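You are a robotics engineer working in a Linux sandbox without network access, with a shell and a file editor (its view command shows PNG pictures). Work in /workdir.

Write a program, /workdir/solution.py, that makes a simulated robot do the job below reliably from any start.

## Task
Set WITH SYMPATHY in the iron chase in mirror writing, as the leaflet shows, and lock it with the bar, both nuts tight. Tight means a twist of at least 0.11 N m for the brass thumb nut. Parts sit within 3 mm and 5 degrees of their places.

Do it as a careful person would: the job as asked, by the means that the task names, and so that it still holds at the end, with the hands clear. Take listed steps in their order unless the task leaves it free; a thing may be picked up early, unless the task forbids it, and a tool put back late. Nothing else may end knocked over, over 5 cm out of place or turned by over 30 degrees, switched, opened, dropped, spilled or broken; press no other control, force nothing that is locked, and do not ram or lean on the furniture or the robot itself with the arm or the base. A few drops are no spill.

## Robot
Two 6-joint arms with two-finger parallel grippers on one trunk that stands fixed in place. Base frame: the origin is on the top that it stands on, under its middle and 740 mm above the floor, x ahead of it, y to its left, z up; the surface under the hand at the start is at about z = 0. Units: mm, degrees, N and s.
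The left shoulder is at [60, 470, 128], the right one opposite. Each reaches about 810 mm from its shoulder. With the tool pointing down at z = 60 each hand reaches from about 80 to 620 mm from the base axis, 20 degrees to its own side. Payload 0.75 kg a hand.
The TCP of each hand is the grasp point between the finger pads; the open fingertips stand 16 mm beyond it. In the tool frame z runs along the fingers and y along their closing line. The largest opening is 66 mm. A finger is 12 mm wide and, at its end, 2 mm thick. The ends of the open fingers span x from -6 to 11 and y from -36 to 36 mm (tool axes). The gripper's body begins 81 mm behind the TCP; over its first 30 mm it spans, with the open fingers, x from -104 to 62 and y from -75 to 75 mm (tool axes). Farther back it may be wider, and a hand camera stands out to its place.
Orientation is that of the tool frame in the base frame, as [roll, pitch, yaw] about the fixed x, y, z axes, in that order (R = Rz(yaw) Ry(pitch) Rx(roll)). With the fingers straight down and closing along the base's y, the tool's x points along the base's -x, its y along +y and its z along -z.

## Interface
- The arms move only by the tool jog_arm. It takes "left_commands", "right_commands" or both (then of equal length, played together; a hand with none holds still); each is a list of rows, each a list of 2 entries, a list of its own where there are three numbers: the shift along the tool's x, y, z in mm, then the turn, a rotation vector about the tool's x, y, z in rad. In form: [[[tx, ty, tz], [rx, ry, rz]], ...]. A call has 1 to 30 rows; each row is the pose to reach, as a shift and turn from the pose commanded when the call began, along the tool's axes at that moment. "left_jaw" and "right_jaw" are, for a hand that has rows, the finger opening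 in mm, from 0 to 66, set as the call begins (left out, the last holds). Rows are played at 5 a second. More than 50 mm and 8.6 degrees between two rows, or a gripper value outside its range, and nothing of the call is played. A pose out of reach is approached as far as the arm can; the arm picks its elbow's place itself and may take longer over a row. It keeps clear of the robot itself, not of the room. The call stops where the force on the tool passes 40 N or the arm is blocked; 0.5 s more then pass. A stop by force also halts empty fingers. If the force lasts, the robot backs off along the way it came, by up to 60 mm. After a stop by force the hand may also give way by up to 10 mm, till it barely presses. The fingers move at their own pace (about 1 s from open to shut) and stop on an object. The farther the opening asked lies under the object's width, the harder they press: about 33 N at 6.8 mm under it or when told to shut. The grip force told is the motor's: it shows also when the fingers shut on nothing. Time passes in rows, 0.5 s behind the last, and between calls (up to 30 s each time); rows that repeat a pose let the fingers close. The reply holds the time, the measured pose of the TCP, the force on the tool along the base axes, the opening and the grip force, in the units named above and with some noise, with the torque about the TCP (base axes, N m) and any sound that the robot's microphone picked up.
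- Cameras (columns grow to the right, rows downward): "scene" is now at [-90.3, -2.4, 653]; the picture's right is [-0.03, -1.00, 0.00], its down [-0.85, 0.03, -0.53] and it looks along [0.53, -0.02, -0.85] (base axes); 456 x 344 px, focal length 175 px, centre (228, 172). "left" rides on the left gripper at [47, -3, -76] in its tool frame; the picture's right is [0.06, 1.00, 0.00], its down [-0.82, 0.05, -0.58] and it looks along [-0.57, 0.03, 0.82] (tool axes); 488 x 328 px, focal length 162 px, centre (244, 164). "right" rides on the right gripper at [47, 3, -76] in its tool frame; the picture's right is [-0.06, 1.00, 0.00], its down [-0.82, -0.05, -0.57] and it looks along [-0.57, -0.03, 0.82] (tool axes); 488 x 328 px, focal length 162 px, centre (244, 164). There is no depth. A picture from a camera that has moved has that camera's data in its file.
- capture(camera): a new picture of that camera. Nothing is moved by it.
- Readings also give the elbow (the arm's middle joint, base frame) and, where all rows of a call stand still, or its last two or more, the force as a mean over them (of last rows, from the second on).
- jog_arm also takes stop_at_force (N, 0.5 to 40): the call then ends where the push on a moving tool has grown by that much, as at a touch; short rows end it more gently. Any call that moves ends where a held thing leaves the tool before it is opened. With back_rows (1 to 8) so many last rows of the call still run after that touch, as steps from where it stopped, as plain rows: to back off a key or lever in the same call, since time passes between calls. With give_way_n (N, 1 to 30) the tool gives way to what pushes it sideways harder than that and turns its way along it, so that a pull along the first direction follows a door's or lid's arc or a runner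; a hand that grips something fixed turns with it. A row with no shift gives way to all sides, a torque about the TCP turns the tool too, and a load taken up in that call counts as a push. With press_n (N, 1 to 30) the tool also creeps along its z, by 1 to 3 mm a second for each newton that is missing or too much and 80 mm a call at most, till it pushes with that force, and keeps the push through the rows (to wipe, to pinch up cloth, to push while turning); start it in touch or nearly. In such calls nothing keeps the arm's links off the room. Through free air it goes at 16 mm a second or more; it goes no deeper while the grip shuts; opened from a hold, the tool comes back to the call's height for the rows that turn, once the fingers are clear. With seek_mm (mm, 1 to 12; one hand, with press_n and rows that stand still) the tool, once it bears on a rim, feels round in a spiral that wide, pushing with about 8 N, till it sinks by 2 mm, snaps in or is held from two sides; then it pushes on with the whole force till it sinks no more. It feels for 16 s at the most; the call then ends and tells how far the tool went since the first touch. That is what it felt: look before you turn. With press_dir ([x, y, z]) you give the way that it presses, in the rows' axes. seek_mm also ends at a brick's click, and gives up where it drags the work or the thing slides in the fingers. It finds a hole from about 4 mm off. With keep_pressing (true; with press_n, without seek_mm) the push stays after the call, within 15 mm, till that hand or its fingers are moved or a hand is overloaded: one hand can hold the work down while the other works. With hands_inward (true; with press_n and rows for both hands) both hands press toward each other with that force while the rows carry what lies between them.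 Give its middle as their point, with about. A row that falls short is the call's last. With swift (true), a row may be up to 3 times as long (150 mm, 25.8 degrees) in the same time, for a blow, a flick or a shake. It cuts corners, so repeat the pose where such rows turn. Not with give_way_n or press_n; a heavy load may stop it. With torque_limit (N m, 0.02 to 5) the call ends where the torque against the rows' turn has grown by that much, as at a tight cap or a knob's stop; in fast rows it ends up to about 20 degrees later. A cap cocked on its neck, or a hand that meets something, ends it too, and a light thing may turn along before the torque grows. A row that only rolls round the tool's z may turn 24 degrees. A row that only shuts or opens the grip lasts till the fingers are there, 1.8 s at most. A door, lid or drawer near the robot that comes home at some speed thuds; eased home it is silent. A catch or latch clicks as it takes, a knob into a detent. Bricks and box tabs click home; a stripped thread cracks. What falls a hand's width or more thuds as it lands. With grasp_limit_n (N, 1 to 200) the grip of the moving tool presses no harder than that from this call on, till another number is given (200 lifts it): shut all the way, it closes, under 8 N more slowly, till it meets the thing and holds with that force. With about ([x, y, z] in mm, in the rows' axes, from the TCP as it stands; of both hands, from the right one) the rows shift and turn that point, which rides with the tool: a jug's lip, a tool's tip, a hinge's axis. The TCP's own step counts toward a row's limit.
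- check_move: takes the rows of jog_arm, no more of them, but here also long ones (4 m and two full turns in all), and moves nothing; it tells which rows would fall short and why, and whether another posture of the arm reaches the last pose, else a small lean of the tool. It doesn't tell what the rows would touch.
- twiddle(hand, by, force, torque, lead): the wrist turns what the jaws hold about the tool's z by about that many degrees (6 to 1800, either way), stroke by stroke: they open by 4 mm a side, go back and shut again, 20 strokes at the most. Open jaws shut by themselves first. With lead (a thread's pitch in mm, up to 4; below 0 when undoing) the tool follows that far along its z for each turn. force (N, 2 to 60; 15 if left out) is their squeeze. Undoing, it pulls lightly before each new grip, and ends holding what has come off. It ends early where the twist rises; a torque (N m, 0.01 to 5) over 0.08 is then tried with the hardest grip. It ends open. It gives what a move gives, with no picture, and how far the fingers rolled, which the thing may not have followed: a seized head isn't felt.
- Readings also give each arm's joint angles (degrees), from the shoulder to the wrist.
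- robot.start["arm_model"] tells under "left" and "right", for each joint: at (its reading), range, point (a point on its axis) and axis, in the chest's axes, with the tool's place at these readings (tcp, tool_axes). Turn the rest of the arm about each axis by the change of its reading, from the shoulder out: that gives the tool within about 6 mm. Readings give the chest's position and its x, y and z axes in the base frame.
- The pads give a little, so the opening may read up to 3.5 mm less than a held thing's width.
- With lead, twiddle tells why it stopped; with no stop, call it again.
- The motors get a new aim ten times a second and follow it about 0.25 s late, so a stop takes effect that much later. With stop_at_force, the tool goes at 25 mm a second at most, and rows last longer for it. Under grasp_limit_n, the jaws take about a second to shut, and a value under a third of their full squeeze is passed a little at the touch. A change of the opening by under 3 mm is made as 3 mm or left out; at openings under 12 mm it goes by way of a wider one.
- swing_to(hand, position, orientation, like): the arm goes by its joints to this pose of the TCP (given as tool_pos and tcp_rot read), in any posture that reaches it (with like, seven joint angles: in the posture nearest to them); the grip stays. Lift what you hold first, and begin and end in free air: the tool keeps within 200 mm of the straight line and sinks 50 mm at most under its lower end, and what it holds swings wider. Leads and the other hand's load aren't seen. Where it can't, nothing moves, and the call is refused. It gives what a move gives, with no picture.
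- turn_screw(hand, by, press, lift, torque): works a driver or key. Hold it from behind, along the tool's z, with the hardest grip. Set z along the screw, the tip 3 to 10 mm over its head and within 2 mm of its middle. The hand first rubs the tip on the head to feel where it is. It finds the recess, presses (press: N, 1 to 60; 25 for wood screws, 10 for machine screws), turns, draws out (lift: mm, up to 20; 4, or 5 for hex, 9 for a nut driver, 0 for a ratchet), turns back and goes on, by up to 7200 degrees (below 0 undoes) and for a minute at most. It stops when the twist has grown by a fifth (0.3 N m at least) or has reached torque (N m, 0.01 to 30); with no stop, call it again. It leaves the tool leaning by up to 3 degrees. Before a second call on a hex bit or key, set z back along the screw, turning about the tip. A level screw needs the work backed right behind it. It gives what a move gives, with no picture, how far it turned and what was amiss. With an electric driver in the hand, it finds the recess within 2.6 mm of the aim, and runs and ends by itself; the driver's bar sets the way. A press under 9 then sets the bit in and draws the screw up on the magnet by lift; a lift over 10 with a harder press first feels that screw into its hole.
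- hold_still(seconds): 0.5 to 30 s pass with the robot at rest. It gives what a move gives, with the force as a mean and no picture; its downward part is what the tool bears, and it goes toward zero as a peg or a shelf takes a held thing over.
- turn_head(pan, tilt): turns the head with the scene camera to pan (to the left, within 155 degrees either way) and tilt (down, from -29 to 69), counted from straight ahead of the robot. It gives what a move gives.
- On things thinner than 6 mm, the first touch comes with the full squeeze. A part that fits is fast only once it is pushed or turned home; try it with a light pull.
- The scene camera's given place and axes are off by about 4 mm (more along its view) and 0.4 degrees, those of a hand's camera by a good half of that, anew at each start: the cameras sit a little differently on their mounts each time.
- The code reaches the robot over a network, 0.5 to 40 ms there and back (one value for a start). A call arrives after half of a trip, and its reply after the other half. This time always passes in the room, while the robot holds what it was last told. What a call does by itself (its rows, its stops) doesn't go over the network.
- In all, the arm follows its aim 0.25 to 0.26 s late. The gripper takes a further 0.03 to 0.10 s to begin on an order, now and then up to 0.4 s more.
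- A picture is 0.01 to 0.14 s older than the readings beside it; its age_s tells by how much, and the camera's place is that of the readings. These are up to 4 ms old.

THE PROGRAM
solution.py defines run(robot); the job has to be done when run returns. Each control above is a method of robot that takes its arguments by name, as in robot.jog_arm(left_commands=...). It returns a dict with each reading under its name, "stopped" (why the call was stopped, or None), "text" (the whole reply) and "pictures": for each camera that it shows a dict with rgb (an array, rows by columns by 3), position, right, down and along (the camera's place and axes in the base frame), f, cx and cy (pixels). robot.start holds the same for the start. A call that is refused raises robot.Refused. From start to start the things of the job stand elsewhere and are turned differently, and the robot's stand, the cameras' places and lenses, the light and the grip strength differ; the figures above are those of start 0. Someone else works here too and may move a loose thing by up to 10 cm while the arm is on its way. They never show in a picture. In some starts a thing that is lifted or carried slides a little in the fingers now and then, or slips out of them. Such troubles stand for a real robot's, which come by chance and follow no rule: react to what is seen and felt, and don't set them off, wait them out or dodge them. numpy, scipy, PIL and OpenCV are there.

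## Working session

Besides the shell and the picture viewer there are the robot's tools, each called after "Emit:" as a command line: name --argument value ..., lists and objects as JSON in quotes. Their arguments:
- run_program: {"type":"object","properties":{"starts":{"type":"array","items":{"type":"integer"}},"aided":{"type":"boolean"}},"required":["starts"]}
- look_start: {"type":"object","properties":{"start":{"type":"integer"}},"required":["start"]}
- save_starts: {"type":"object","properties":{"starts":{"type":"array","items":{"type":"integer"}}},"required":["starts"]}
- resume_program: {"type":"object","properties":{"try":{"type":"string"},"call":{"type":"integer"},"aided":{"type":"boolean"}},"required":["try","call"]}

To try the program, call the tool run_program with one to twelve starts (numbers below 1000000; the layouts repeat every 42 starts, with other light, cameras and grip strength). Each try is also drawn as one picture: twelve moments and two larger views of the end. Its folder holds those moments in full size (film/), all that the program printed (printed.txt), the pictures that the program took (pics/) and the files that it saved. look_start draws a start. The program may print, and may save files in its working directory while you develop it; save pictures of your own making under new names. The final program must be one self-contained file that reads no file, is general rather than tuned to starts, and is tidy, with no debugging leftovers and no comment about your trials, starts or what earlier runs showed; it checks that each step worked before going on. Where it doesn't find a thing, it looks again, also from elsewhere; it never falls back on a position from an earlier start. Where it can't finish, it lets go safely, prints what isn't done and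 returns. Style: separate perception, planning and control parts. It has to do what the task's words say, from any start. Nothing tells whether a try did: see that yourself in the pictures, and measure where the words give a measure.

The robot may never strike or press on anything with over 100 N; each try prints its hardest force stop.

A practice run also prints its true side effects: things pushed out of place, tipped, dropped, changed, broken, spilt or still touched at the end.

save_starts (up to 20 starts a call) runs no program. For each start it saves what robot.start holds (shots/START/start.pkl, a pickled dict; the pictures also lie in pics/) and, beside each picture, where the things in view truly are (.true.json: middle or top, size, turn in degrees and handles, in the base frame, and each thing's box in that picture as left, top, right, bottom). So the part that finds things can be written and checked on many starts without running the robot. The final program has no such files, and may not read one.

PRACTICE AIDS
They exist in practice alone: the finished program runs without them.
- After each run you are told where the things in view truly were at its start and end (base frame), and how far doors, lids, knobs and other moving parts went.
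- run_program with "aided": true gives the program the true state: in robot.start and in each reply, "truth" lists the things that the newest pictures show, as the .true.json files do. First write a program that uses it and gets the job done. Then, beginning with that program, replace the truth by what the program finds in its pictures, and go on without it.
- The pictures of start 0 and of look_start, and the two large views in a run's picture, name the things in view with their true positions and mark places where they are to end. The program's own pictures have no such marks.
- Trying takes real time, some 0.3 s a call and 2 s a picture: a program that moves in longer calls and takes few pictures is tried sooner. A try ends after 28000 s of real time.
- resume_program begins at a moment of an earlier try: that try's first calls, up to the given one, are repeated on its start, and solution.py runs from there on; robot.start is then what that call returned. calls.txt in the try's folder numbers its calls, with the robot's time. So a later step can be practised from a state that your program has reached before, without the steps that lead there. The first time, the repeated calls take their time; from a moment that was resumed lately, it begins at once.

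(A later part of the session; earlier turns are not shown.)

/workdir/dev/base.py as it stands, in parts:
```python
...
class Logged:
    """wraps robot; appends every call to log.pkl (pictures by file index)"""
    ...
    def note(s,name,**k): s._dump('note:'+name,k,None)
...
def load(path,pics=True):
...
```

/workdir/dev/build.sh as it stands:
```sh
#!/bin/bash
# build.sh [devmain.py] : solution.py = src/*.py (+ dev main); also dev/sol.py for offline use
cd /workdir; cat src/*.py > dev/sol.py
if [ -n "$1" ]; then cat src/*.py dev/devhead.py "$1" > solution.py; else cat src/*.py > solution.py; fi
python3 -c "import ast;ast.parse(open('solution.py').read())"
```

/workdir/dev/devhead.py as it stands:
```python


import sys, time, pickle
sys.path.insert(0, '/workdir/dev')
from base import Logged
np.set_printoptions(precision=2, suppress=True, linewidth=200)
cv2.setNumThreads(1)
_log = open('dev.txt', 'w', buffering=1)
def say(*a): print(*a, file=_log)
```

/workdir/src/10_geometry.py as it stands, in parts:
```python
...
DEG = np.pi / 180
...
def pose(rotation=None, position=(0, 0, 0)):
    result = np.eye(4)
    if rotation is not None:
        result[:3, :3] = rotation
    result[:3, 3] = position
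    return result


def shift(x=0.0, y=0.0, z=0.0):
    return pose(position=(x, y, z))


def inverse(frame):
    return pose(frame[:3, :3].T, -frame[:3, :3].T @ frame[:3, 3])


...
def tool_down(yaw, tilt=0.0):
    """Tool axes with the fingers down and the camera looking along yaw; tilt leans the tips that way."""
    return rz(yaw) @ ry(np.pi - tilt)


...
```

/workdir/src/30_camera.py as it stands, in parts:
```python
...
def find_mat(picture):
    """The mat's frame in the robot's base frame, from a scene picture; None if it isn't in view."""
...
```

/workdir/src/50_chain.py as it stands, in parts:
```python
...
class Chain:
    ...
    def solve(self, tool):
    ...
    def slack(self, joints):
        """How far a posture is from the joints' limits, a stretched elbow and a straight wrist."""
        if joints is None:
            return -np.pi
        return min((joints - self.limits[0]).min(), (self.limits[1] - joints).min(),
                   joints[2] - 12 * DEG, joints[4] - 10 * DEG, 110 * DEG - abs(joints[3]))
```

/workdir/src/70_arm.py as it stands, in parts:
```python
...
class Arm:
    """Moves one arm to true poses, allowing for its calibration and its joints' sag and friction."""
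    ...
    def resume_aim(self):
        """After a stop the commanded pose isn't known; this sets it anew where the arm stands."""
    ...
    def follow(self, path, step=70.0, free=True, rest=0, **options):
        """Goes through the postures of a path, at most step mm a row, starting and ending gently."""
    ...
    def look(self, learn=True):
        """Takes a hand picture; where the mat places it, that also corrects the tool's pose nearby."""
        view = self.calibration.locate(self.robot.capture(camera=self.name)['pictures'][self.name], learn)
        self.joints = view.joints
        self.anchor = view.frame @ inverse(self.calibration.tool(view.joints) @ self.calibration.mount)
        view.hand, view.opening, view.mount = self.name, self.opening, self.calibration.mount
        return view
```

View /workdir/tmp/m.png

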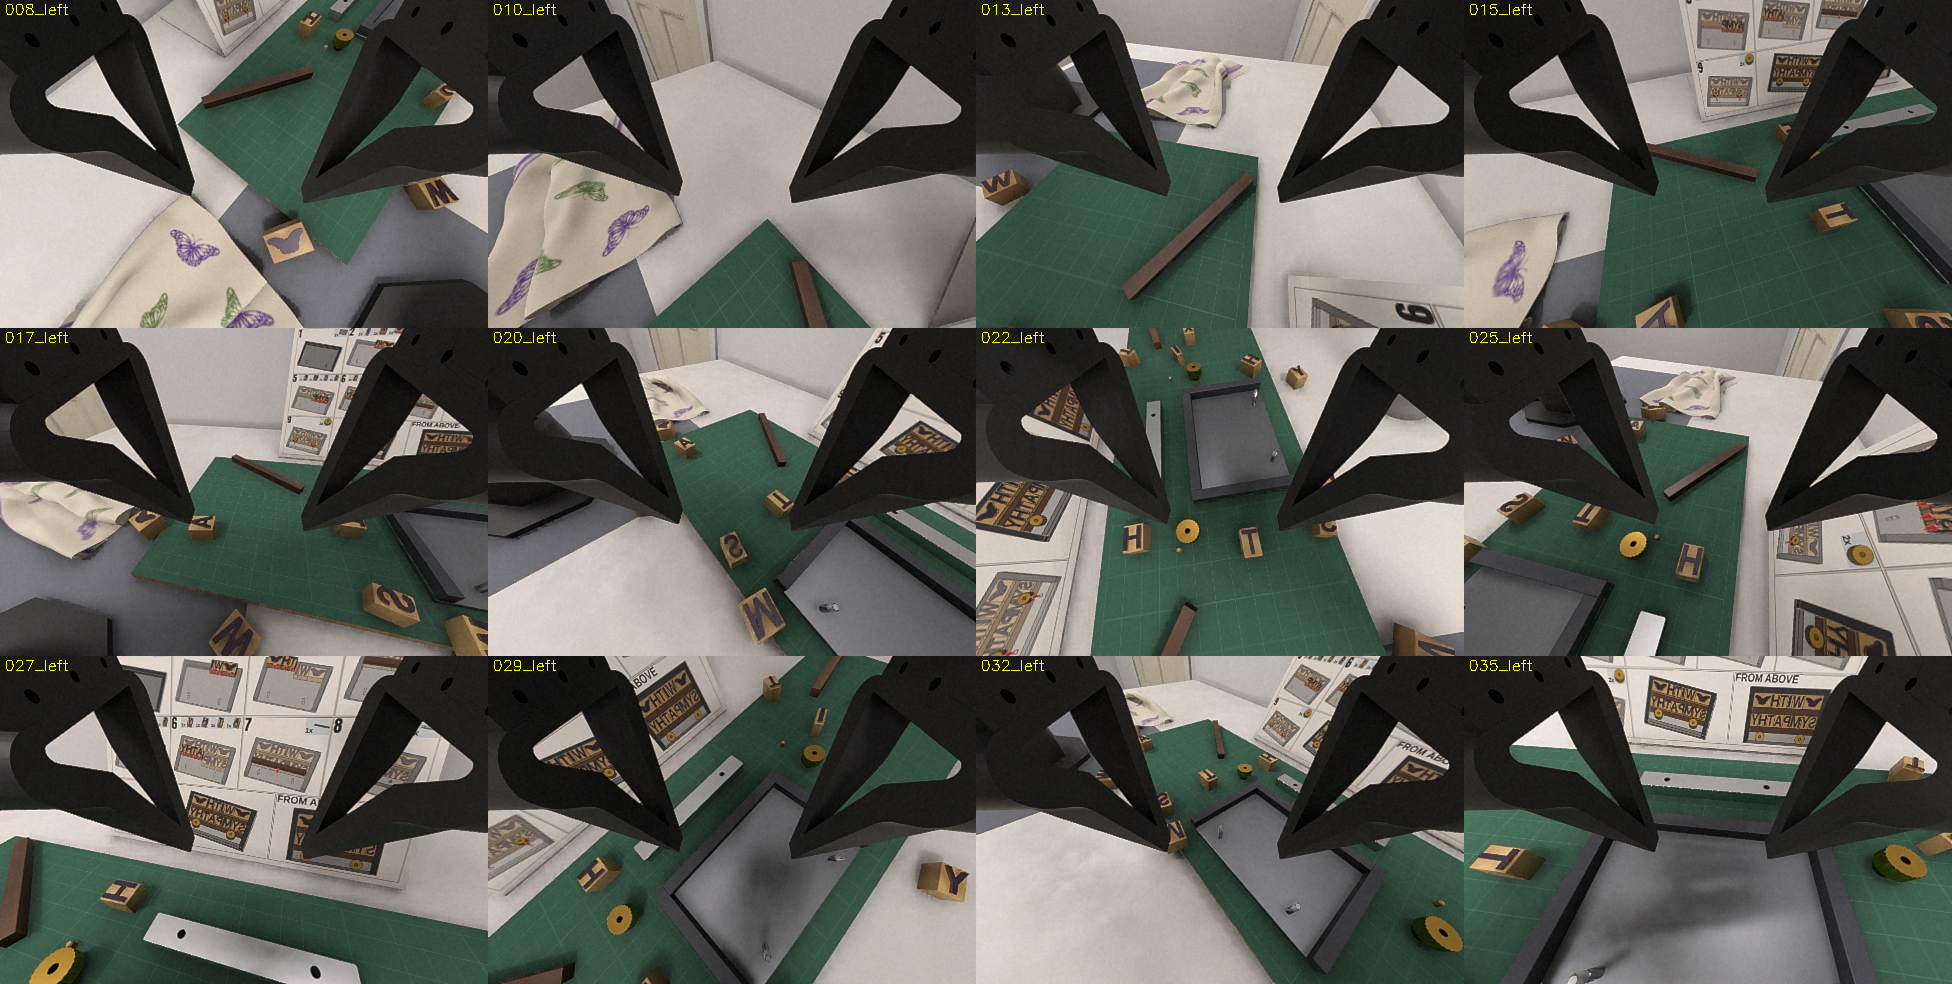

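Emit:
run_program --starts '[36,7,3,25,37,38,15,19,41,9]' --aided true

```text
start 36: the program ran to its end; ended at 121 s after 119 calls; force stops 0; side effects: none; picture: runs/010_start36/film.png
truly, at the start (base frame, mm): iron chase middle [298.0, -15.0, 26.0], turned -90.0 degrees; butterfly block middle [213.0, -171.0, 23.0], turned -121.0 degrees; letter w block middle [185.0, 272.0, 17.0], turned -87.0 degrees; letter i block middle [470.0, -15.0, 23.0], turned 51.0 degrees; letter t block middle [258.0, 123.0, 23.0], turned -123.0 degrees; letter h block middle [171.0, 8.0, 11.0], turned -32.0 degrees; butterfly block middle [292.0, 410.0, 12.0], turned 155.0 degrees; letter s block middle [182.0, 198.0, 9.0], turned 32.0 degrees; letter y block middle [343.0, -324.0, 23.0], turned -94.0 degrees; letter m block middle [213.0, 130.0, 23.0], turned 89.0 degrees; letter p block middle [164.0, -375.0, 12.0], turned 96.0 degrees; letter a block middle [175.0, 358.0, 15.0], turned 111.0 degrees; letter t block middle [315.0, -383.0, 23.0], turned -154.0 degrees; letter h block middle [191.0, 79.0, 19.0], turned -44.0 degrees; letter y block middle [175.0, -226.0, 12.0], turned -93.0 degrees; spacing strip middle [458.0, 341.0, 18.0], turned 112.0 degrees
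truly, at the end (base frame, mm): iron chase middle [298.0, -15.0, 26.0], turned -90.0 degrees; butterfly block middle [213.0, -171.0, 23.0], turned -121.0 degrees; letter w block middle [185.0, 272.0, 17.0], turned -87.0 degrees; letter i block middle [470.0, -15.0, 23.0], turned 51.0 degrees; letter t block middle [258.0, 123.0, 23.0], turned -123.0 degrees; letter h block middle [171.0, 8.0, 11.0], turned -32.0 degrees; butterfly block middle [292.0, 410.0, 12.0], turned 155.0 degrees; letter s block middle [182.0, 198.0, 9.0], turned 32.0 degrees; letter y block middle [343.0, -324.0, 23.0], turned -94.0 degrees; letter m block middle [213.0, 130.0, 23.0], turned 89.0 degrees; letter p block middle [164.0, -375.0, 12.0], turned 96.0 degrees; letter a block middle [175.0, 358.0, 15.0], turned 111.0 degrees; letter t block middle [315.0, -383.0, 23.0], turned -154.0 degrees; letter h block middle [191.0, 79.0, 19.0], turned -44.0 degrees; letter y block middle [175.0, -226.0, 12.0], turned -93.0 degrees; spacing strip middle [458.0, 341.0, 18.0], turned 112.0 degrees
wall 101 cpu 4

start 7: the program ran to its end; ended at 128 s after 123 calls; force stops 0; side effects: none; picture: runs/010_start7/film.png
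truly, at the start (base frame, mm): iron chase middle [297.0, 135.0, 26.0], turned -90.0 degrees; butterfly block middle [157.0, -108.0, 12.0], turned -42.0 degrees; letter w block middle [188.0, 438.0, 19.0], turned -130.0 degrees; letter i block middle [471.0, 132.0, 23.0], turned 26.0 degrees; letter t block middle [432.0, 299.0, 23.0], turned -29.0 degrees; letter h block middle [172.0, 7.0, 11.0], turned 25.0 degrees; butterfly block middle [303.0, 555.0, 12.0], turned -10.0 degrees; letter s block middle [273.0, 268.0, 23.0], turned 158.0 degrees; letter y block middle [441.0, -96.0, 23.0], turned -23.0 degrees; letter m block middle [206.0, 331.0, 23.0], turned 6.0 degrees; letter p block middle [210.0, -294.0, 10.0], turned 104.0 degrees; letter a block middle [202.0, 522.0, 23.0], turned 149.0 degrees; letter t block middle [427.0, -198.0, 23.0], turned -37.0 degrees; letter h block middle [170.0, 212.0, 15.0], turned 87.0 degrees; letter y block middle [274.0, -195.0, 23.0], turned -62.0 degrees; spacing strip middle [443.0, 384.0, 18.0], turned 175.0 degrees
truly, at the end (base frame, mm): iron chase middle [297.0, 135.0, 26.0], turned -90.0 degrees; butterfly block middle [157.0, -108.0, 12.0], turned -42.0 degrees; letter w block middle [188.0, 438.0, 19.0], turned -130.0 degrees; letter i block middle [471.0, 132.0, 23.0], turned 26.0 degrees; letter t block middle [432.0, 299.0, 23.0], turned -29.0 degrees; letter h block middle [172.0, 7.0, 11.0], turned 25.0 degrees; butterfly block middle [303.0, 555.0, 12.0], turned -10.0 degrees; letter s block middle [273.0, 268.0, 23.0], turned 158.0 degrees; letter y block middle [441.0, -96.0, 23.0], turned -23.0 degrees; letter m block middle [206.0, 331.0, 23.0], turned 6.0 degrees; letter p block middle [210.0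, -294.0, 10.0], turned 104.0 degrees; letter a block middle [202.0, 522.0, 23.0], turned 149.0 degrees; letter t block middle [427.0, -198.0, 23.0], turned -37.0 degrees; letter h block middle [170.0, 212.0, 15.0], turned 87.0 degrees; letter y block middle [274.0, -195.0, 23.0], turned -62.0 degrees; spacing strip middle [443.0, 384.0, 18.0], turned 175.0 degrees
wall 117 cpu 4

start 3: the program ran to its end; ended at 119 s after 118 calls; force stops 0; side effects: none; picture: runs/010_start3/film.png
truly, at the start (base frame, mm): iron chase middle [298.0, 235.0, 26.0], turned -90.0 degrees; butterfly block middle [148.0, 52.0, 12.0], turned 97.0 degrees; letter w block middle [310.0, 524.0, 23.0], turned -154.0 degrees; letter i block middle [451.0, 120.0, 23.0], turned -4.0 degrees; letter t block middle [377.0, 407.0, 23.0], turned 56.0 degrees; letter h block middle [246.0, -158.0, 23.0], turned 116.0 degrees; butterfly block middle [167.0, 581.0, 12.0], turned 138.0 degrees; letter s block middle [210.0, 405.0, 23.0], turned 103.0 degrees; letter y block middle [326.0, -138.0, 23.0], turned -127.0 degrees; letter m block middle [434.0, 445.0, 23.0], turned 145.0 degrees; letter p block middle [164.0, -113.0, 12.0], turned -6.0 degrees; letter a block middle [236.0, 619.0, 23.0], turned 0.0 degrees; letter t block middle [422.0, -40.0, 23.0], turned 51.0 degrees; letter h block middle [189.0, 478.0, 18.0], turned 121.0 degrees; letter y block middle [166.0, -19.0, 12.0], turned -4.0 degrees; spacing strip middle [383.0, 613.0, 18.0], turned 168.0 degrees
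truly, at the end (base frame, mm): iron chase middle [298.0, 235.0, 26.0], turned -90.0 degrees; butterfly block middle [148.0, 52.0, 12.0], turned 97.0 degrees; letter w block middle [310.0, 524.0, 23.0], turned -154.0 degrees; letter i block middle [451.0, 120.0, 23.0], turned -4.0 degrees; letter t block middle [377.0, 407.0, 23.0], turned 56.0 degrees; letter h block middle [246.0, -158.0, 23.0], turned 116.0 degrees; butterfly block middle [167.0, 581.0, 12.0], turned 138.0 degrees; letter s block middle [210.0, 405.0, 23.0], turned 103.0 degrees; letter y block middle [326.0, -138.0, 23.0], turned -127.0 degrees; letter m block middle [434.0, 445.0, 23.0], turned 145.0 degrees; letter p block middle [164.0, -113.0, 12.0], turned -6.0 degrees; letter a block middle [236.0, 619.0, 23.0], turned 0.0 degrees; letter t block middle [422.0, -40.0, 23.0], turned 51.0 degrees; letter h block middle [189.0, 478.0, 18.0], turned 121.0 degrees; letter y block middle [166.0, -19.0, 12.0], turned -4.0 degrees; spacing strip middle [383.0, 613.0, 18.0], turned 168.0 degrees
wall 110 cpu 4

start 25: the program ran to its end; ended at 129 s after 125 calls; force stops 0; side effects: none; picture: runs/010_start25/film.png
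truly, at the start (base frame, mm): iron chase middle [288.0, 34.0, 26.0], turned 90.0 degrees; butterfly block middle [178.0, -181.0, 12.0], turned 84.0 degrees; letter w block middle [146.0, 333.0, 12.0], turned 123.0 degrees; letter i block middle [416.0, -162.0, 23.0], turned 176.0 degrees; letter t block middle [426.0, 234.0, 23.0], turned 14.0 degrees; letter h block middle [232.0, -354.0, 23.0], turned 57.0 degrees; butterfly block middle [302.0, 353.0, 23.0], turned -2.0 degrees; letter s block middle [249.0, 173.0, 23.0], turned 104.0 degrees; letter y block middle [454.0, -212.0, 23.0], turned -12.0 degrees; letter m block middle [246.0, 290.0, 23.0], turned 7.0 degrees; letter p block middle [162.0, -36.0, 12.0], turned 150.0 degrees; letter a block middle [242.0, 425.0, 23.0], turned -103.0 degrees; letter t block middle [346.0, -250.0, 23.0], turned 85.0 degrees; letter h block middle [205.0, 231.0, 23.0], turned -52.0 degrees; letter y block middle [172.0, -254.0, 12.0], turned 6.0 degrees; spacing strip middle [397.0, 375.0, 18.0], turned -88.0 degrees
truly, at the end (base frame, mm): iron chase middle [288.0, 34.0, 26.0], turned 90.0 degrees; butterfly block middle [178.0, -181.0, 12.0], turned 84.0 degrees; letter w block middle [146.0, 333.0, 12.0], turned 123.0 degrees; letter i block middle [416.0, -162.0, 23.0], turned 176.0 degrees; letter t block middle [426.0, 234.0, 23.0], turned 14.0 degrees; letter h block middle [232.0, -354.0, 23.0], turned 57.0 degrees; butterfly block middle [302.0, 353.0, 23.0], turned -2.0 degrees; letter s block middle [249.0, 173.0, 23.0], turned 104.0 degrees; letter y block middle [454.0, -212.0, 23.0], turned -12.0 degrees; letter m block middle [246.0, 290.0, 23.0], turned 7.0 degrees; letter p block middle [162.0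, -36.0, 12.0], turned 150.0 degrees; letter a block middle [242.0, 425.0, 23.0], turned -103.0 degrees; letter t block middle [346.0, -250.0, 23.0], turned 85.0 degrees; letter h block middle [205.0, 231.0, 23.0], turned -52.0 degrees; letter y block middle [172.0, -254.0, 12.0], turned 6.0 degrees; spacing strip middle [397.0, 375.0, 18.0], turned -88.0 degrees
wall 113 cpu 4

start 37: the program ran to its end; ended at 137 s after 135 calls; force stops 0; side effects: none; picture: runs/010_start37/film.png
truly, at the start (base frame, mm): iron chase middle [284.0, -76.0, 26.0], turned -78.0 degrees; butterfly block middle [157.0, -291.0, 12.0], turned -114.0 degrees; letter w block middle [170.0, 229.0, 12.0], turned 143.0 degrees; letter i block middle [430.0, -213.0, 23.0], turned 140.0 degrees; letter t block middle [419.0, 105.0, 23.0], turned 156.0 degrees; letter h block middle [217.0, -248.0, 23.0], turned 49.0 degrees; butterfly block middle [251.0, 322.0, 23.0], turned 6.0 degrees; letter s block middle [300.0, 129.0, 23.0], turned -113.0 degrees; letter y block middle [414.0, -288.0, 23.0], turned 23.0 degrees; letter m block middle [272.0, 201.0, 23.0], turned 82.0 degrees; letter p block middle [166.0, -65.0, 12.0], turned 46.0 degrees; letter a block middle [176.0, 317.0, 12.0], turned -152.0 degrees; letter t block middle [460.0, -349.0, 23.0], turned -50.0 degrees; letter h block middle [369.0, 77.0, 23.0], turned 141.0 degrees; letter y block middle [178.0, -358.0, 12.0], turned -155.0 degrees; spacing strip middle [458.0, 195.0, 18.0], turned -3.0 degrees
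truly, at the end (base frame, mm): iron chase middle [284.0, -76.0, 26.0], turned -78.0 degrees; butterfly block middle [157.0, -291.0, 12.0], turned -114.0 degrees; letter w block middle [170.0, 229.0, 12.0], turned 143.0 degrees; letter i block middle [430.0, -213.0, 23.0], turned 140.0 degrees; letter t block middle [419.0, 105.0, 23.0], turned 156.0 degrees; letter h block middle [217.0, -248.0, 23.0], turned 49.0 degrees; butterfly block middle [251.0, 322.0, 23.0], turned 6.0 degrees; letter s block middle [300.0, 129.0, 23.0], turned -113.0 degrees; letter y block middle [414.0, -288.0, 23.0], turned 23.0 degrees; letter m block middle [272.0, 201.0, 23.0], turned 82.0 degrees; letter p block middle [166.0, -65.0, 12.0], turned 46.0 degrees; letter a block middle [176.0, 317.0, 12.0], turned -152.0 degrees; letter t block middle [460.0, -349.0, 23.0], turned -50.0 degrees; letter h block middle [369.0, 77.0, 23.0], turned 141.0 degrees; letter y block middle [178.0, -358.0, 12.0], turned -155.0 degrees; spacing strip middle [458.0, 195.0, 18.0], turned -3.0 degrees
wall 117 cpu 5

start 38: the program ran to its end; ended at 129 s after 122 calls; force stops 0; side effects: none; picture: runs/010_start38/film.png
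truly, at the start (base frame, mm): iron chase middle [297.0, 135.0, 26.0], turned -90.0 degrees; butterfly block middle [171.0, 121.0, 12.0], turned 137.0 degrees; letter w block middle [209.0, 421.0, 23.0], turned 114.0 degrees; letter i block middle [466.0, -64.0, 23.0], turned -78.0 degrees; letter t block middle [432.0, 297.0, 23.0], turned -13.0 degrees; letter h block middle [204.0, 63.0, 23.0], turned -91.0 degrees; butterfly block middle [271.0, 470.0, 23.0], turned -169.0 degrees; letter s block middle [254.0, 332.0, 23.0], turned 90.0 degrees; letter y block middle [321.0, -228.0, 23.0], turned -125.0 degrees; letter m block middle [373.0, 301.0, 23.0], turned -129.0 degrees; letter p block middle [179.0, -48.0, 10.0], turned -1.0 degrees; letter a block middle [226.0, 564.0, 12.0], turned 124.0 degrees; letter t block middle [366.0, -92.0, 23.0], turned -141.0 degrees; letter h block middle [241.0, 374.0, 23.0], turned -76.0 degrees; letter y block middle [250.0, -261.0, 23.0], turned 34.0 degrees; spacing strip middle [417.0, 487.0, 18.0], turned -38.0 degrees
truly, at the end (base frame, mm): iron chase middle [297.0, 135.0, 26.0], turned -90.0 degrees; butterfly block middle [171.0, 121.0, 12.0], turned 137.0 degrees; letter w block middle [209.0, 421.0, 23.0], turned 114.0 degrees; letter i block middle [466.0, -64.0, 23.0], turned -78.0 degrees; letter t block middle [432.0, 297.0, 23.0], turned -13.0 degrees; letter h block middle [204.0, 63.0, 23.0], turned -91.0 degrees; butterfly block middle [271.0, 470.0, 23.0], turned -169.0 degrees; letter s block middle [254.0, 332.0, 23.0], turned 90.0 degrees; letter y block middle [321.0, -228.0, 23.0], turned -125.0 degrees; letter m block middle [373.0, 301.0, 23.0], turned -129.0 degrees; letter p block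 middle [179.0, -48.0, 10.0], turned -1.0 degrees; letter a block middle [226.0, 564.0, 12.0], turned 124.0 degrees; letter t block middle [366.0, -92.0, 23.0], turned -141.0 degrees; letter h block middle [241.0, 374.0, 23.0], turned -76.0 degrees; letter y block middle [250.0, -261.0, 23.0], turned 34.0 degrees; spacing strip middle [417.0, 487.0, 18.0], turned -38.0 degrees
wall 115 cpu 4

start 15: the program crashed; ended at 38 s after 37 calls; force stops 0; side effects: none; picture: runs/010_start15/film.png
truly, at the start (base frame, mm): iron chase middle [297.0, 135.0, 26.0], turned -90.0 degrees; butterfly block middle [173.0, 13.0, 15.0], turned 87.0 degrees; letter w block middle [264.0, 444.0, 23.0], turned 130.0 degrees; letter i block middle [338.0, -68.0, 23.0], turned -85.0 degrees; letter t block middle [332.0, 312.0, 23.0], turned -126.0 degrees; letter h block middle [150.0, 47.0, 12.0], turned 179.0 degrees; butterfly block middle [266.0, 549.0, 19.0], turned 58.0 degrees; letter s block middle [237.0, 376.0, 23.0], turned -52.0 degrees; letter y block middle [434.0, -159.0, 23.0], turned -126.0 degrees; letter m block middle [434.0, 365.0, 23.0], turned 90.0 degrees; letter p block middle [158.0, 106.0, 12.0], turned -20.0 degrees; letter a block middle [202.0, 460.0, 23.0], turned 175.0 degrees; letter t block middle [321.0, -243.0, 23.0], turned 114.0 degrees; letter h block middle [253.0, 331.0, 23.0], turned 116.0 degrees; letter y block middle [244.0, -179.0, 23.0], turned 105.0 degrees; spacing strip middle [410.0, 517.0, 18.0], turned 176.0 degrees
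truly, at the end (base frame, mm): iron chase middle [297.0, 135.0, 26.0], turned -90.0 degrees; butterfly block middle [173.0, 13.0, 15.0], turned 87.0 degrees; letter w block middle [264.0, 444.0, 23.0], turned 130.0 degrees; letter i block middle [338.0, -68.0, 23.0], turned -85.0 degrees; letter h block middle [150.0, 47.0, 12.0], turned 179.0 degrees; letter s block middle [237.0, 376.0, 23.0], turned -52.0 degrees; letter y block middle [434.0, -159.0, 23.0], turned -126.0 degrees; letter m block middle [434.0, 365.0, 23.0], turned 90.0 degrees; letter p block middle [158.0, 106.0, 12.0], turned -20.0 degrees; letter a block middle [202.0, 460.0, 23.0], turned 175.0 degrees; letter t block middle [321.0, -243.0, 23.0], turned 114.0 degrees; letter h block middle [253.0, 331.0, 23.0], turned 116.0 degrees; letter y block middle [244.0, -179.0, 23.0], turned 105.0 degrees; spacing strip middle [410.0, 517.0, 18.0], turned 176.0 degrees; spacing strip middle [385.0, -155.0, 18.0], turned -90.0 degrees; lock bar middle [443.0, 162.0, 19.0], turned 88.0 degrees
Traceback (most recent call last):
  File "solution.py", line 579, in run
    a.follow([q]);
    ~~~~~~~~^^^^^
  File "solution.py", line 486, in follow
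    self.play(aims + aims[-1:] * rest, swift=step > 22, **options)
    ~~~~~~~~~^^^^^^^^^^^^^^^^^^^^^^^^^^^^^^^^^^^^^^^^^^^^^^^^^^^^^
  File "solution.py", line 464, in play
    self._read(self.robot.jog_arm(**{self.name + '_commands': rows}, **options))
               ~~~~~~~~~~~~~~~~~~^^^^^^^^^^^^^^^^^^^^^^^^^^^^^^^^^^^^^^^^^^^^^^
  File "/workdir/dev/base.py", line 50, in f
    try: r=getattr(s._r,name)(**k)
           ~~~~~~~~~~~~~~~~~~^^^^^
Refused: row 1 steps farther than a row can; nothing moved

start 19: the program ran to its end; ended at 109 s after 109 calls; force stops 0; side effects: none; picture: runs/010_start19/film.png
truly, at the start (base frame, mm): iron chase middle [297.0, 235.0, 26.0], turned -90.0 degrees; butterfly block middle [254.0, -64.0, 23.0], turned 103.0 degrees; letter w block middle [189.0, 498.0, 19.0], turned -48.0 degrees; letter i block middle [441.0, 193.0, 23.0], turned -96.0 degrees; letter t block middle [429.0, 501.0, 23.0], turned 140.0 degrees; letter h block middle [170.0, -133.0, 12.0], turned 150.0 degrees; butterfly block middle [148.0, 610.0, 12.0], turned 54.0 degrees; letter s block middle [180.0, 290.0, 9.0], turned 177.0 degrees; letter y block middle [429.0, -114.0, 23.0], turned -49.0 degrees; letter m block middle [398.0, 352.0, 23.0], turned -1.0 degrees; letter p block middle [164.0, 103.0, 12.0], turned -107.0 degrees; letter a block middle [283.0, 605.0, 23.0], turned 71.0 degrees; letter t block middle [320.0, -3.0, 23.0], turned -126.0 degrees; letter h block middle [269.0, 434.0, 23.0], turned -176.0 degrees; letter y block middle [230.0, -178.0, 18.0], turned 139.0 degrees; spacing strip middle [433.0, 600.0, 18.0], turned 11.0 degrees
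truly, at the end (base frame, mm): iron chase middle [297.0, 235.0, 26.0], turned -90.0 degrees; butterfly block middle [254.0, -64.0, 23.0], turned 103.0 degrees; letter w block middle [189.0, 498.0, 19.0], turned -48.0 degrees; letter i block middle [441.0, 193.0, 23.0], turned -96.0 degrees; letter t block middle [429.0, 501.0, 23.0], turned 140.0 degrees; letter h block middle [170.0, -133.0, 12.0], turned 150.0 degrees; butterfly block middle [148.0, 610.0, 12.0], turned 54.0 degrees; letter s block middle [180.0, 290.0, 9.0], turned 177.0 degrees; letter y block middle [429.0, -114.0, 23.0], turned -49.0 degrees; letter m block middle [398.0, 352.0, 23.0], turned -1.0 degrees; letter p block middle [164.0, 103.0, 12.0], turned -107.0 degrees; letter a block middle [283.0, 605.0, 23.0], turned 71.0 degrees; letter t block middle [320.0, -3.0, 23.0], turned -126.0 degrees; letter h block middle [269.0, 434.0, 23.0], turned -176.0 degrees; letter y block middle [230.0, -178.0, 18.0], turned 139.0 degrees; spacing strip middle [433.0, 600.0, 18.0], turned 11.0 degrees
wall 96 cpu 4

start 41: the program ran to its end; ended at 123 s after 123 calls; force stops 0; side effects: none; picture: runs/010_start41/film.png
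truly, at the start (base frame, mm): iron chase middle [298.0, 35.0, 26.0], turned -90.0 degrees; butterfly block middle [185.0, -143.0, 18.0], turned 67.0 degrees; letter w block middle [245.0, 324.0, 23.0], turned -91.0 degrees; letter i block middle [363.0, -94.0, 23.0], turned 31.0 degrees; letter t block middle [213.0, 202.0, 23.0], turned -127.0 degrees; letter h block middle [250.0, -198.0, 23.0], turned 152.0 degrees; butterfly block middle [170.0, 368.0, 12.0], turned 112.0 degrees; letter s block middle [174.0, 99.0, 15.0], turned 107.0 degrees; letter y block middle [396.0, -342.0, 23.0], turned -108.0 degrees; letter m block middle [300.0, 309.0, 23.0], turned 162.0 degrees; letter p block middle [170.0, -95.0, 10.0], turned -164.0 degrees; letter a block middle [293.0, 463.0, 12.0], turned 42.0 degrees; letter t block middle [305.0, -344.0, 23.0], turned 130.0 degrees; letter h block middle [289.0, 233.0, 23.0], turned 140.0 degrees; letter y block middle [269.0, -124.0, 23.0], turned -147.0 degrees; spacing strip middle [446.0, 351.0, 18.0], turned -52.0 degrees
truly, at the end (base frame, mm): iron chase middle [298.0, 35.0, 26.0], turned -90.0 degrees; butterfly block middle [185.0, -143.0, 18.0], turned 67.0 degrees; letter w block middle [245.0, 324.0, 23.0], turned -91.0 degrees; letter i block middle [363.0, -94.0, 23.0], turned 31.0 degrees; letter t block middle [213.0, 202.0, 23.0], turned -127.0 degrees; letter h block middle [250.0, -198.0, 23.0], turned 152.0 degrees; butterfly block middle [170.0, 368.0, 12.0], turned 112.0 degrees; letter s block middle [174.0, 99.0, 15.0], turned 107.0 degrees; letter y block middle [396.0, -342.0, 23.0], turned -108.0 degrees; letter m block middle [300.0, 309.0, 23.0], turned 162.0 degrees; letter p block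 middle [170.0, -95.0, 10.0], turned -164.0 degrees; letter a block middle [293.0, 463.0, 12.0], turned 42.0 degrees; letter t block middle [305.0, -344.0, 23.0], turned 130.0 degrees; letter h block middle [289.0, 233.0, 23.0], turned 140.0 degrees; letter y block middle [269.0, -124.0, 23.0], turned -147.0 degrees; spacing strip middle [446.0, 351.0, 18.0], turned -52.0 degrees
wall 107 cpu 4

start 9: the program ran to its end; ended at 108 s after 107 calls; force stops 0; side effects: none; picture: runs/010_start9/film.png
truly, at the start (base frame, mm): iron chase middle [298.0, -15.0, 26.0], turned -90.0 degrees; butterfly block middle [251.0, -408.0, 23.0], turned 57.0 degrees; letter w block middle [171.0, 281.0, 12.0], turned -128.0 degrees; letter i block middle [286.0, -208.0, 23.0], turned -15.0 degrees; letter t block middle [172.0, 120.0, 15.0], turned 65.0 degrees; letter h block middle [248.0, -171.0, 23.0], turned 10.0 degrees; butterfly block middle [186.0, 358.0, 19.0], turned 156.0 degrees; letter s block middle [301.0, 254.0, 23.0], turned -36.0 degrees; letter y block middle [338.0, -306.0, 23.0], turned 7.0 degrees; letter m block middle [287.0, 175.0, 23.0], turned -2.0 degrees; letter p block middle [183.0, -408.0, 12.0], turned -28.0 degrees; letter a block middle [262.0, 375.0, 23.0], turned 93.0 degrees; letter t block middle [497.0, -257.0, 17.0], turned -68.0 degrees; letter h block middle [241.0, 242.0, 23.0], turned -128.0 degrees; letter y block middle [206.0, -291.0, 23.0], turned 30.0 degrees; spacing strip middle [388.0, 375.0, 18.0], turned 171.0 degrees
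truly, at the end (base frame, mm): iron chase middle [298.0, -15.0, 26.0], turned -90.0 degrees; butterfly block middle [251.0, -408.0, 23.0], turned 57.0 degrees; letter w block middle [171.0, 281.0, 12.0], turned -128.0 degrees; letter i block middle [286.0, -208.0, 23.0], turned -15.0 degrees; letter t block middle [172.0, 120.0, 15.0], turned 65.0 degrees; letter h block middle [248.0, -171.0, 23.0], turned 10.0 degrees; butterfly block middle [186.0, 358.0, 19.0], turned 156.0 degrees; letter s block middle [301.0, 254.0, 23.0], turned -36.0 degrees; letter y block middle [338.0, -306.0, 23.0], turned 7.0 degrees; letter m block middle [287.0, 175.0, 23.0], turned -2.0 degrees; letter p block middle [183.0, -408.0, 12.0], turned -28.0 degrees; letter a block middle [262.0, 375.0, 23.0], turned 93.0 degrees; letter t block middle [497.0, -257.0, 17.0], turned -68.0 degrees; letter h block middle [241.0, 242.0, 23.0], turned -128.0 degrees; letter y block middle [206.0, -291.0, 23.0], turned 30.0 degrees; spacing strip middle [388.0, 375.0, 18.0], turned 171.0 degrees
wall 100 cpu 4
```

```bash
cd /workdir && cat > tmp/t1.py <<'E'
import sys; sys.path.insert(0,'dev')
from base import load
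import numpy as np
np.set_printoptions(precision=2,suppress=True,linewidth=200)
L=load('runs/010_start15',False)
for n,k,r in L[-8:]:
    if n=='jog_arm' or n.startswith('refused'):
        print(n,np.array(k['left_commands']).reshape(-1,6)[[0,-1]],{a:b for a,b in k.items() if a!='left_commands'})
        if isinstance(r,dict): print(r['left_joint angles'],r['left_tool_pos'],r['text'][:200])
names={}
import glob
for d in glob.glob('runs/01*')+glob.glob('runs/009*'):
    for n,k,r in load(d,False):
        if isinstance(r,dict):
            for t in r.get('truth',[]): names.setdefault(t['name'],t)
for k,v in names.items():
    if 'letter' not in k: print(v)
E
python3 tmp/t1.py; tail -3 runs/010_start15/dev.txt; grep -c False runs/01*/dev.txt; grep -h "mount sd" -B1 runs/01*/dev.txt | cut -c1-200 | sed -n 4,40p | grep -v "^--" | grep -v "mount sd"
```

```text
jog_arm [[ 0.04 -2.11 -4.01 -0.01 -0.01  0.01]
 [-0.29 -0.91 -0.35 -0.   -0.    0.  ]] {}
[76.8, 24.4, 0.0, 86.8, 0.3, 70.7, -0.3] [161.9, 30.3, 68.8] clock: 35.2
left_tool_pos: [161.9, 30.3, 68.8]
left_tcp_rot: [-179.7, -1.8, 103.0]
left_wrist_force: [-0.4, 0.2, -1.4]
left_torque: [-0.12, -0.02, -0.02]
left_opening: 66.0
left_grasp_force: 0.0
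left_
jog_arm [[ 0.04 -2.11 -4.01 -0.01 -0.01  0.01]
 [-0.29 -0.91 -0.35 -0.   -0.    0.  ]] {}
[76.8, 24.4, 0.0, 86.7, 0.3, 70.7, -0.3] [161.9, 30.2, 68.9] clock: 36.0
left_tool_pos: [161.9, 30.2, 68.9]
left_tcp_rot: [-179.7, -1.8, 103.0]
left_wrist_force: [-0.3, 0.9, -1.6]
left_torque: [-0.11, -0.06, -0.03]
left_opening: 66.0
left_grasp_force: 0.0
left_
jog_arm [[ 0.03 -2.11 -4.01 -0.01 -0.01  0.01]
 [-0.29 -0.9  -0.35 -0.   -0.    0.  ]] {}
[76.8, 24.4, 0.0, 86.7, 0.3, 70.7, -0.3] [161.9, 30.1, 69.0] clock: 36.7
left_tool_pos: [161.9, 30.1, 69.0]
left_tcp_rot: [-179.7, -1.8, 103.0]
left_wrist_force: [0.6, 0.6, -0.6]
left_torque: [-0.09, -0.04, 0.01]
left_opening: 66.0
left_grasp_force: 0.1
left_jo
jog_arm [[ 0.02 -2.1  -4.   -0.01 -0.01  0.01]
 [-0.29 -0.9  -0.35 -0.   -0.    0.  ]] {}
[76.8, 24.4, 0.0, 86.7, 0.3, 70.7, -0.3] [162.0, 30.0, 69.2] clock: 37.5
left_tool_pos: [162.0, 30.0, 69.2]
left_tcp_rot: [-179.7, -1.8, 103.0]
left_wrist_force: [-0.2, 0.7, -1.8]
left_torque: [-0.09, 0.0, 0.02]
left_opening: 66.0
left_grasp_force: 0.1
left_joi
jog_arm [[ 0.02 -2.1  -4.   -0.01 -0.01  0.01]
 [-0.29 -0.9  -0.35 -0.   -0.    0.  ]] {}
[76.8, 24.4, 0.0, 86.7, 0.3, 70.7, -0.3] [162.0, 29.9, 69.3] clock: 38.2
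left_tool_pos: [162.0, 29.9, 69.3]
left_tcp_rot: [-179.7, -1.8, 103.0]
left_wrist_force: [0.1, 0.7, -0.4]
left_torque: [-0.08, -0.05, -0.02]
left_opening: 66.0
left_grasp_force: 0.1
left_j
refused:jog_arm [[26.   12.6  -3.69 -0.   -0.01 -0.6 ]
 [78.9   6.67 -0.73 -0.   -0.01 -0.88]] {'swift': True}
{'name': 'iron chase', 'centre': [288.0, 34.0, 26.0], 'size': [199.0, 131.0, 30.0], 'yaw': 90.0, 'tilt': 0, 'foot_top_z': [11.0, 41.0]}
{'name': 'butterfly block', 'centre': [178.0, -181.0, 12.0], 'size': [44.0, 30.0, 23.0], 'yaw': 84.0, 'tilt': 0, 'foot_top_z': [0.0, 23.0]}
{'name': 'spacing strip', 'centre': [397.0, 375.0, 18.0], 'size': [171.0, 14.0, 13.0], 'yaw': -88.0, 'tilt': 0, 'foot_top_z': [11.0, 24.0]}
mount sd [0.53 0.44 1.63]
close butterfly block True miss 1.5 1.0 t 1.1 [ 0.34 -0.18 -0.05 -0.09  0.2  -0.03] [-0.09 -0.05  0.04 -0.02 -0.07 -0.15]
close letter h block True miss 27.2 27.2 t 4.8 [ 0.22 -0.23  0.4  -0.23  0.24 -0.14] [ 0.78  0.82 -0.83 -0.02  0.75 -1.02]
runs/010_start15/dev.txt:0
runs/010_start19/dev.txt:0
runs/010_start25/dev.txt:0
runs/010_start3/dev.txt:0
runs/010_start36/dev.txt:0
runs/010_start37/dev.txt:0
runs/010_start38/dev.txt:0
runs/010_start41/dev.txt:0
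runs/010_start7/dev.txt:0
runs/010_start9/dev.txt:0
[-0.17 -0.12 -0.08  1.2   0.56 -0.6 ] [-0.04 -0.12 -0.07 -0.04  0.04  0.03] [-0.93  9.19 -0.1 ] [-0.01  0.32 -0.02] [-2.05 -0.65 -0.04] [ 0.01 -0.06  0.  ] [0.91 0.62 0.78]
[-0.18 -0.2  -0.23  1.19  0.79 -0.57] [-0.03 -0.11 -0.08 -0.06  0.07  0.06] [-0.92  9.25 -0.86] [-0.01  0.33 -0.02] [-2.16 -0.83  0.69] [ 0.03 -0.03  0.  ] [0.79 0.48 0.61]
[ 0.15  0.05 -0.08  0.18  0.4   2.35] [-0.05  0.01 -0.    0.01 -0.    0.02] [1.52 8.76 0.43] [0.1  0.11 0.02] [ 2.57 -0.67 -0.65] [0.23 0.11 0.03] [ 0.85 -0.13  0.25]
[ 0.11  0.07 -0.13  0.15  0.49  2.31] [-0.    0.02 -0.01  0.01 -0.    0.02] [1.22 9.35 0.24] [0.09 0.11 0.01] [ 2.7  -0.64 -0.77] [0.23 0.06 0.03] [ 0.66 -0.08  0.22]
[ 0.45  0.22 -0.22 -1.49  0.18 -0.62] [-0.03 -0.17 -0.03 -0.04 -0.12  0.01] [ 0.86 13.89  0.03] [-0.17 -0.06  0.05] [-0.79  0.23  0.27] [-0.24 -0.09 -0.01] [-0.97  0.2   0.56]
[ 0.44  0.04 -0.03 -1.51  0.08 -0.62] [-0.06 -0.25 -0.16 -0.03 -0.23  0.  ] [ 1.44 14.06  0.22] [-0.13  0.1   0.05] [-0.45 -0.01  0.34] [-0.26 -0.05 -0.01] [-1.08  0.16  0.1 ]
[-0.88  0.04  0.03  2.92  3.05 -1.25] [-0.07 -0.11 -0.11 -0.03 -0.01  0.  ] [12.22 10.19  0.41] [ 0.07  0.11 -0.1 ] [ 0.3  -0.01  0.01] [ 0.01  0.05 -0.01] [ 0.4   0.06 -0.44]
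[-0.89 -0.05  0.15  2.89  2.98 -1.28] [-0.11 -0.13 -0.14 -0.04  0.01  0.01] [12.33 10.49  0.23] [ 0.1   0.14 -0.1 ] [0.03 0.15 0.49] [ 0.06  0.11 -0.01] [-0.11  0.15 -0.59]
[-0.86  0.07 -0.32  1.58 -0.03 -2.31] [ 0.02 -0.13 -0.02 -0.09 -0.    0.05] [-2.31  0.86 -0.47] [ 0.17  0.09 -0.09] [0.29 1.29 0.91] [ 0.35 -0.3  -0.03] [1.7  0.07 0.37]
[-0.91  0.05 -0.45  1.63  0.1  -2.39] [-0.07 -0.2  -0.07 -0.07 -0.04  0.02] [-2.55  1.14 -0.61] [ 0.15  0.15 -0.1 ] [0.03 1.23 1.46] [ 0.34 -0.32 -0.03] [1.59 0.12 0.53]
[-1.16 -0.1  -0.11  2.59  1.57  1.52] [ 0.01  0.06 -0.08 -0.03 -0.02  0.  ] [-4.38 -0.28  0.24] [ 0.13  0.13 -0.13] [ 0.22 -0.73  0.21] [-0.03 -0.25  0.02] [ 0.89 -0.05 -0.11]
[-1.11 -0.07 -0.18  2.53  1.64  1.57] [ 0.06  0.02 -0.07 -0.02  0.02  0.03] [-4.37 -0.43 -0.04] [ 0.2   0.09 -0.12] [-0.22 -0.52  0.67] [-0.   -0.2   0.02] [ 0.64 -0.01 -0.13]
[ 0.43 -0.1   0.08 -0.84  0.62  1.99] [-0.21 -0.08 -0.03 -0.   -0.02  0.03] [ 1.83  2.18 -0.21] [0.1  0.12 0.05] [-0.71  0.73  1.91] [0.04 0.02 0.01] [0.67 0.57 1.01]
```

```bash
cd /workdir && cat > tmp/t1.py <<'E'
import sys; sys.path.insert(0,'dev')
from base import load
import numpy as np
np.set_printoptions(precision=2,suppress=True,linewidth=200)
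L=load('runs/010_start15',False)
for n,k,r in L[-11:-8]:
    if n=='jog_arm' or n.startswith('refused'):
        print(n,np.array(k['left_commands']).reshape(-1,6),{a:b for a,b in k.items() if a!='left_commands'})
        if isinstance(r,dict): print(r['text'], r['stopped'], list(r.keys()))
E
python3 tmp/t1.py
```

```text
jog_arm [[ 6.41  0.63 -3.88  0.01 -0.    0.18]
 [15.21  2.24 -3.63  0.01 -0.    0.46]
 [23.93  4.04 -3.36  0.01 -0.01  0.74]
 [32.56  6.03 -3.07  0.01 -0.01  1.03]
 [41.1   8.21 -2.76  0.01 -0.01  1.31]
 [49.55 10.58 -2.43  0.   -0.01  1.59]
 [56.24 12.61 -2.15  0.   -0.01  1.82]
 [59.56 13.67 -2.01  0.   -0.01  1.93]] {'swift': True}
clock: 33.4
left_tool_pos: [162.1, 30.1, 68.6]
left_tcp_rot: [-179.8, -1.8, 103.0]
left_wrist_force: [1.4, -5.0, -1.1]
left_torque: [0.1, 0.06, 0.02]
left_opening: 66.0
left_grasp_force: 0.0
left_joint angles: [76.8, 24.4, 0.0, 86.7, 0.2, 70.7, -0.2]
left_elbow: [101.1, 295.9, 376.0]
left hand out of reach, approached as far as the arm can: row 6 (row 6: the arm would meet the robot's body; short by 4.0 mm and 7.0 degrees)
right_tool_pos: [307.5, -471.0, 219.6]
right_tcp_rot: [179.8, 0.0, -179.9]
right_wrist_force: [-0.1, 0.0, 0.4]
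right_torque: [0.03, 0.04, 0.0]
right_opening: 66.0
right_grasp_force: 0.1
right_joint angles: [-0.4, -21.1, 0.0, 113.0, 0.2, 88.1, -0.5]
right_elbow: [8.0, -470.0, 429.0]
left joints allow a turn about the tool's z of: [170.0, -170.0]
chest position: [0.2, 0.1, 128.0]
chest axes: [[1.0, 0.0, 0.0], [0.0, 1.0, 0.0], [0.0, 0.0, 1.0]]
head pan, tilt: [25.1, 63.5] None ['stopped', 'text', 'clock', 'left_tool_pos', 'left_tcp_rot', 'left_wrist_force', 'left_torque', 'left_opening', 'left_grasp_force', 'left_joint angles', 'left_elbow', 'left hand out of reach, approached as far as the arm can', 'right_tool_pos', 'right_tcp_rot', 'right_wrist_force', 'right_torque', 'right_opening', 'right_grasp_force', 'right_joint angles', 'right_elbow', "left joints allow a turn about the tool's z of", 'chest position', 'chest axes', 'head pan, tilt', 'truth', 'pictures']
jog_arm [[-0.31 -1.44 -0.43  0.   -0.    0.  ]
 [-0.31 -1.44 -0.43  0.   -0.    0.  ]
 [-0.42  0.16  3.24  0.    0.01  0.  ]] {}
clock: 34.5
left_tool_pos: [162.0, 30.2, 68.7]
left_tcp_rot: [-179.7, -1.8, 103.0]
left_wrist_force: [-0.1, -2.5, -0.9]
left_torque: [-0.04, -0.05, 0.0]
left_opening: 66.0
left_grasp_force: 0.0
left_joint angles: [76.8, 24.4, 0.0, 86.8, 0.3, 70.7, -0.3]
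left_elbow: [101.1, 296.1, 376.9]
right_tool_pos: [307.5, -471.0, 219.7]
right_tcp_rot: [179.8, 0.1, -179.9]
right_wrist_force: [0.5, 0.0, 0.1]
right_torque: [0.01, 0.02, -0.04]
right_opening: 66.0
right_grasp_force: 0.1
right_joint angles: [-0.4, -21.1, 0.0, 113.0, 0.2, 88.1, -0.5]
right_elbow: [8.0, -470.0, 429.0]
left joints allow a turn about the tool's z of: [170.0, -170.0]
chest position: [0.2, 0.1, 128.0]
chest axes: [[1.0, 0.0, 0.0], [0.0, 1.0, 0.0], [0.0, 0.0, 1.0]]
head pan, tilt: [25.1, 63.5] None ['stopped', 'text', 'clock', 'left_tool_pos', 'left_tcp_rot', 'left_wrist_force', 'left_torque', 'left_opening', 'left_grasp_force', 'left_joint angles', 'left_elbow', 'right_tool_pos', 'right_tcp_rot', 'right_wrist_force', 'right_torque', 'right_opening', 'right_grasp_force', 'right_joint angles', 'right_elbow', "left joints allow a turn about the tool's z of", 'chest position', 'chest axes', 'head pan, tilt', 'truth', 'pictures']
```

View /workdir/runs/010_start15/film.png

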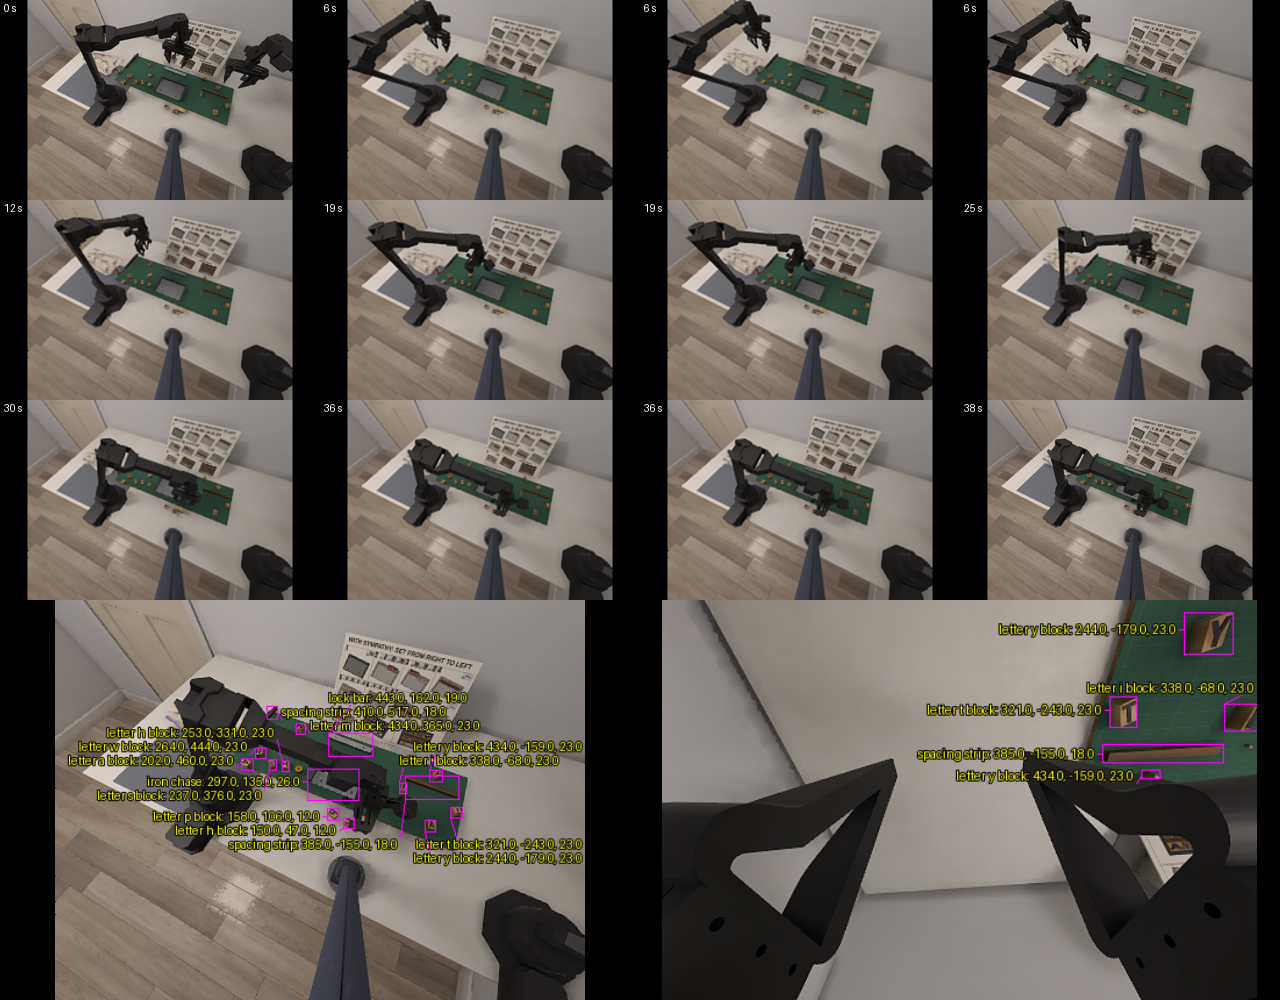

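```bash
cd /workdir && cat > dev/x_close.py <<'E'
def run(robot):
    robot=Logged(robot)
    mat=find_mat(robot.start['pictures']['scene'])
    arms=[Arm(robot,n,inverse(mat)) for n in ('left','right')]
    def park(a):
        a.follow([a.chain.solve(pose(tool_down(0),a.chain.shoulder+[250,0,90]))])
    for a in arms: a.resume_aim(); park(a)
    robot.turn_head(pan=150,tilt=-20); robot.capture(camera='scene')
    a=arms[0]; seen={}
    def shot(T,kind):
        q=a.solve(T)
        if a.chain.slack(q)<3*DEG: say('skip',T[:3,3]); return
        a.follow([q],rest=1); robot.turn_head(pan=150,tilt=-20); robot.capture(camera='scene')
        v=a.look(); robot.note('view',hand=a.name,frame=v.frame,lens=v.lens,located=v.located,kind=kind)
        r=robot.hold_still(seconds=0.5)
        for t in r.get('truth',[]):
            if 'block' not in t['name']: seen[str(t)]=t
    for x,y,yaw in ((-20,330,-50),(60,260,20),(-80,200,-20),(60,130,-60),(0,0,0),(-60,60,-90),(40,100,60)): shot(pose(tool_down(yaw*DEG),(x,y,130)),'survey')
    yc=[t for t in robot.start['truth'] if 'chase' in t['name']][0]['centre'][1]
    def aimed(p,yaw,tilt,d,off=25,kind='close'):
        T=pose(tool_down(yaw*DEG,tilt*DEG),p)@shift(-off,0,-d)
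        shot(T,kind)
    for y in (60,-60):
        for yaw,tilt in ((0,0),(-90,0),(-150,0),(-90,25),(-40,25),(60,0)): aimed((-88,y,40),yaw,tilt,32,10,'stud')
    for p in ((10,88,32),(10,-88,32),(-95,88,32),(-95,-88,32),(10,0,32),(-42,0,40)):
        for yaw in (0,-90): aimed(p,yaw,0,40,25,'chase')
    for t in list(seen.values()):
        p=np.array(t['centre'])-[340,yc,0]
        if 'nut' in t['name'] and p[1]>-50:
            for yaw,tilt in ((0,0),(-90,0),(-90,30),(-60,45)): aimed(p+[0,0,8],yaw,tilt,35,12,'nut')
        if 'bar' in t['name']:
            for y in (60,0,-60):
                for yaw in (0,-90): aimed(p+[0,y,8],yaw,0,45,22,'bar')
    for t in seen.values(): say(t)
E
dev/build.sh dev/x_close.py
```

```text
(no output)
```

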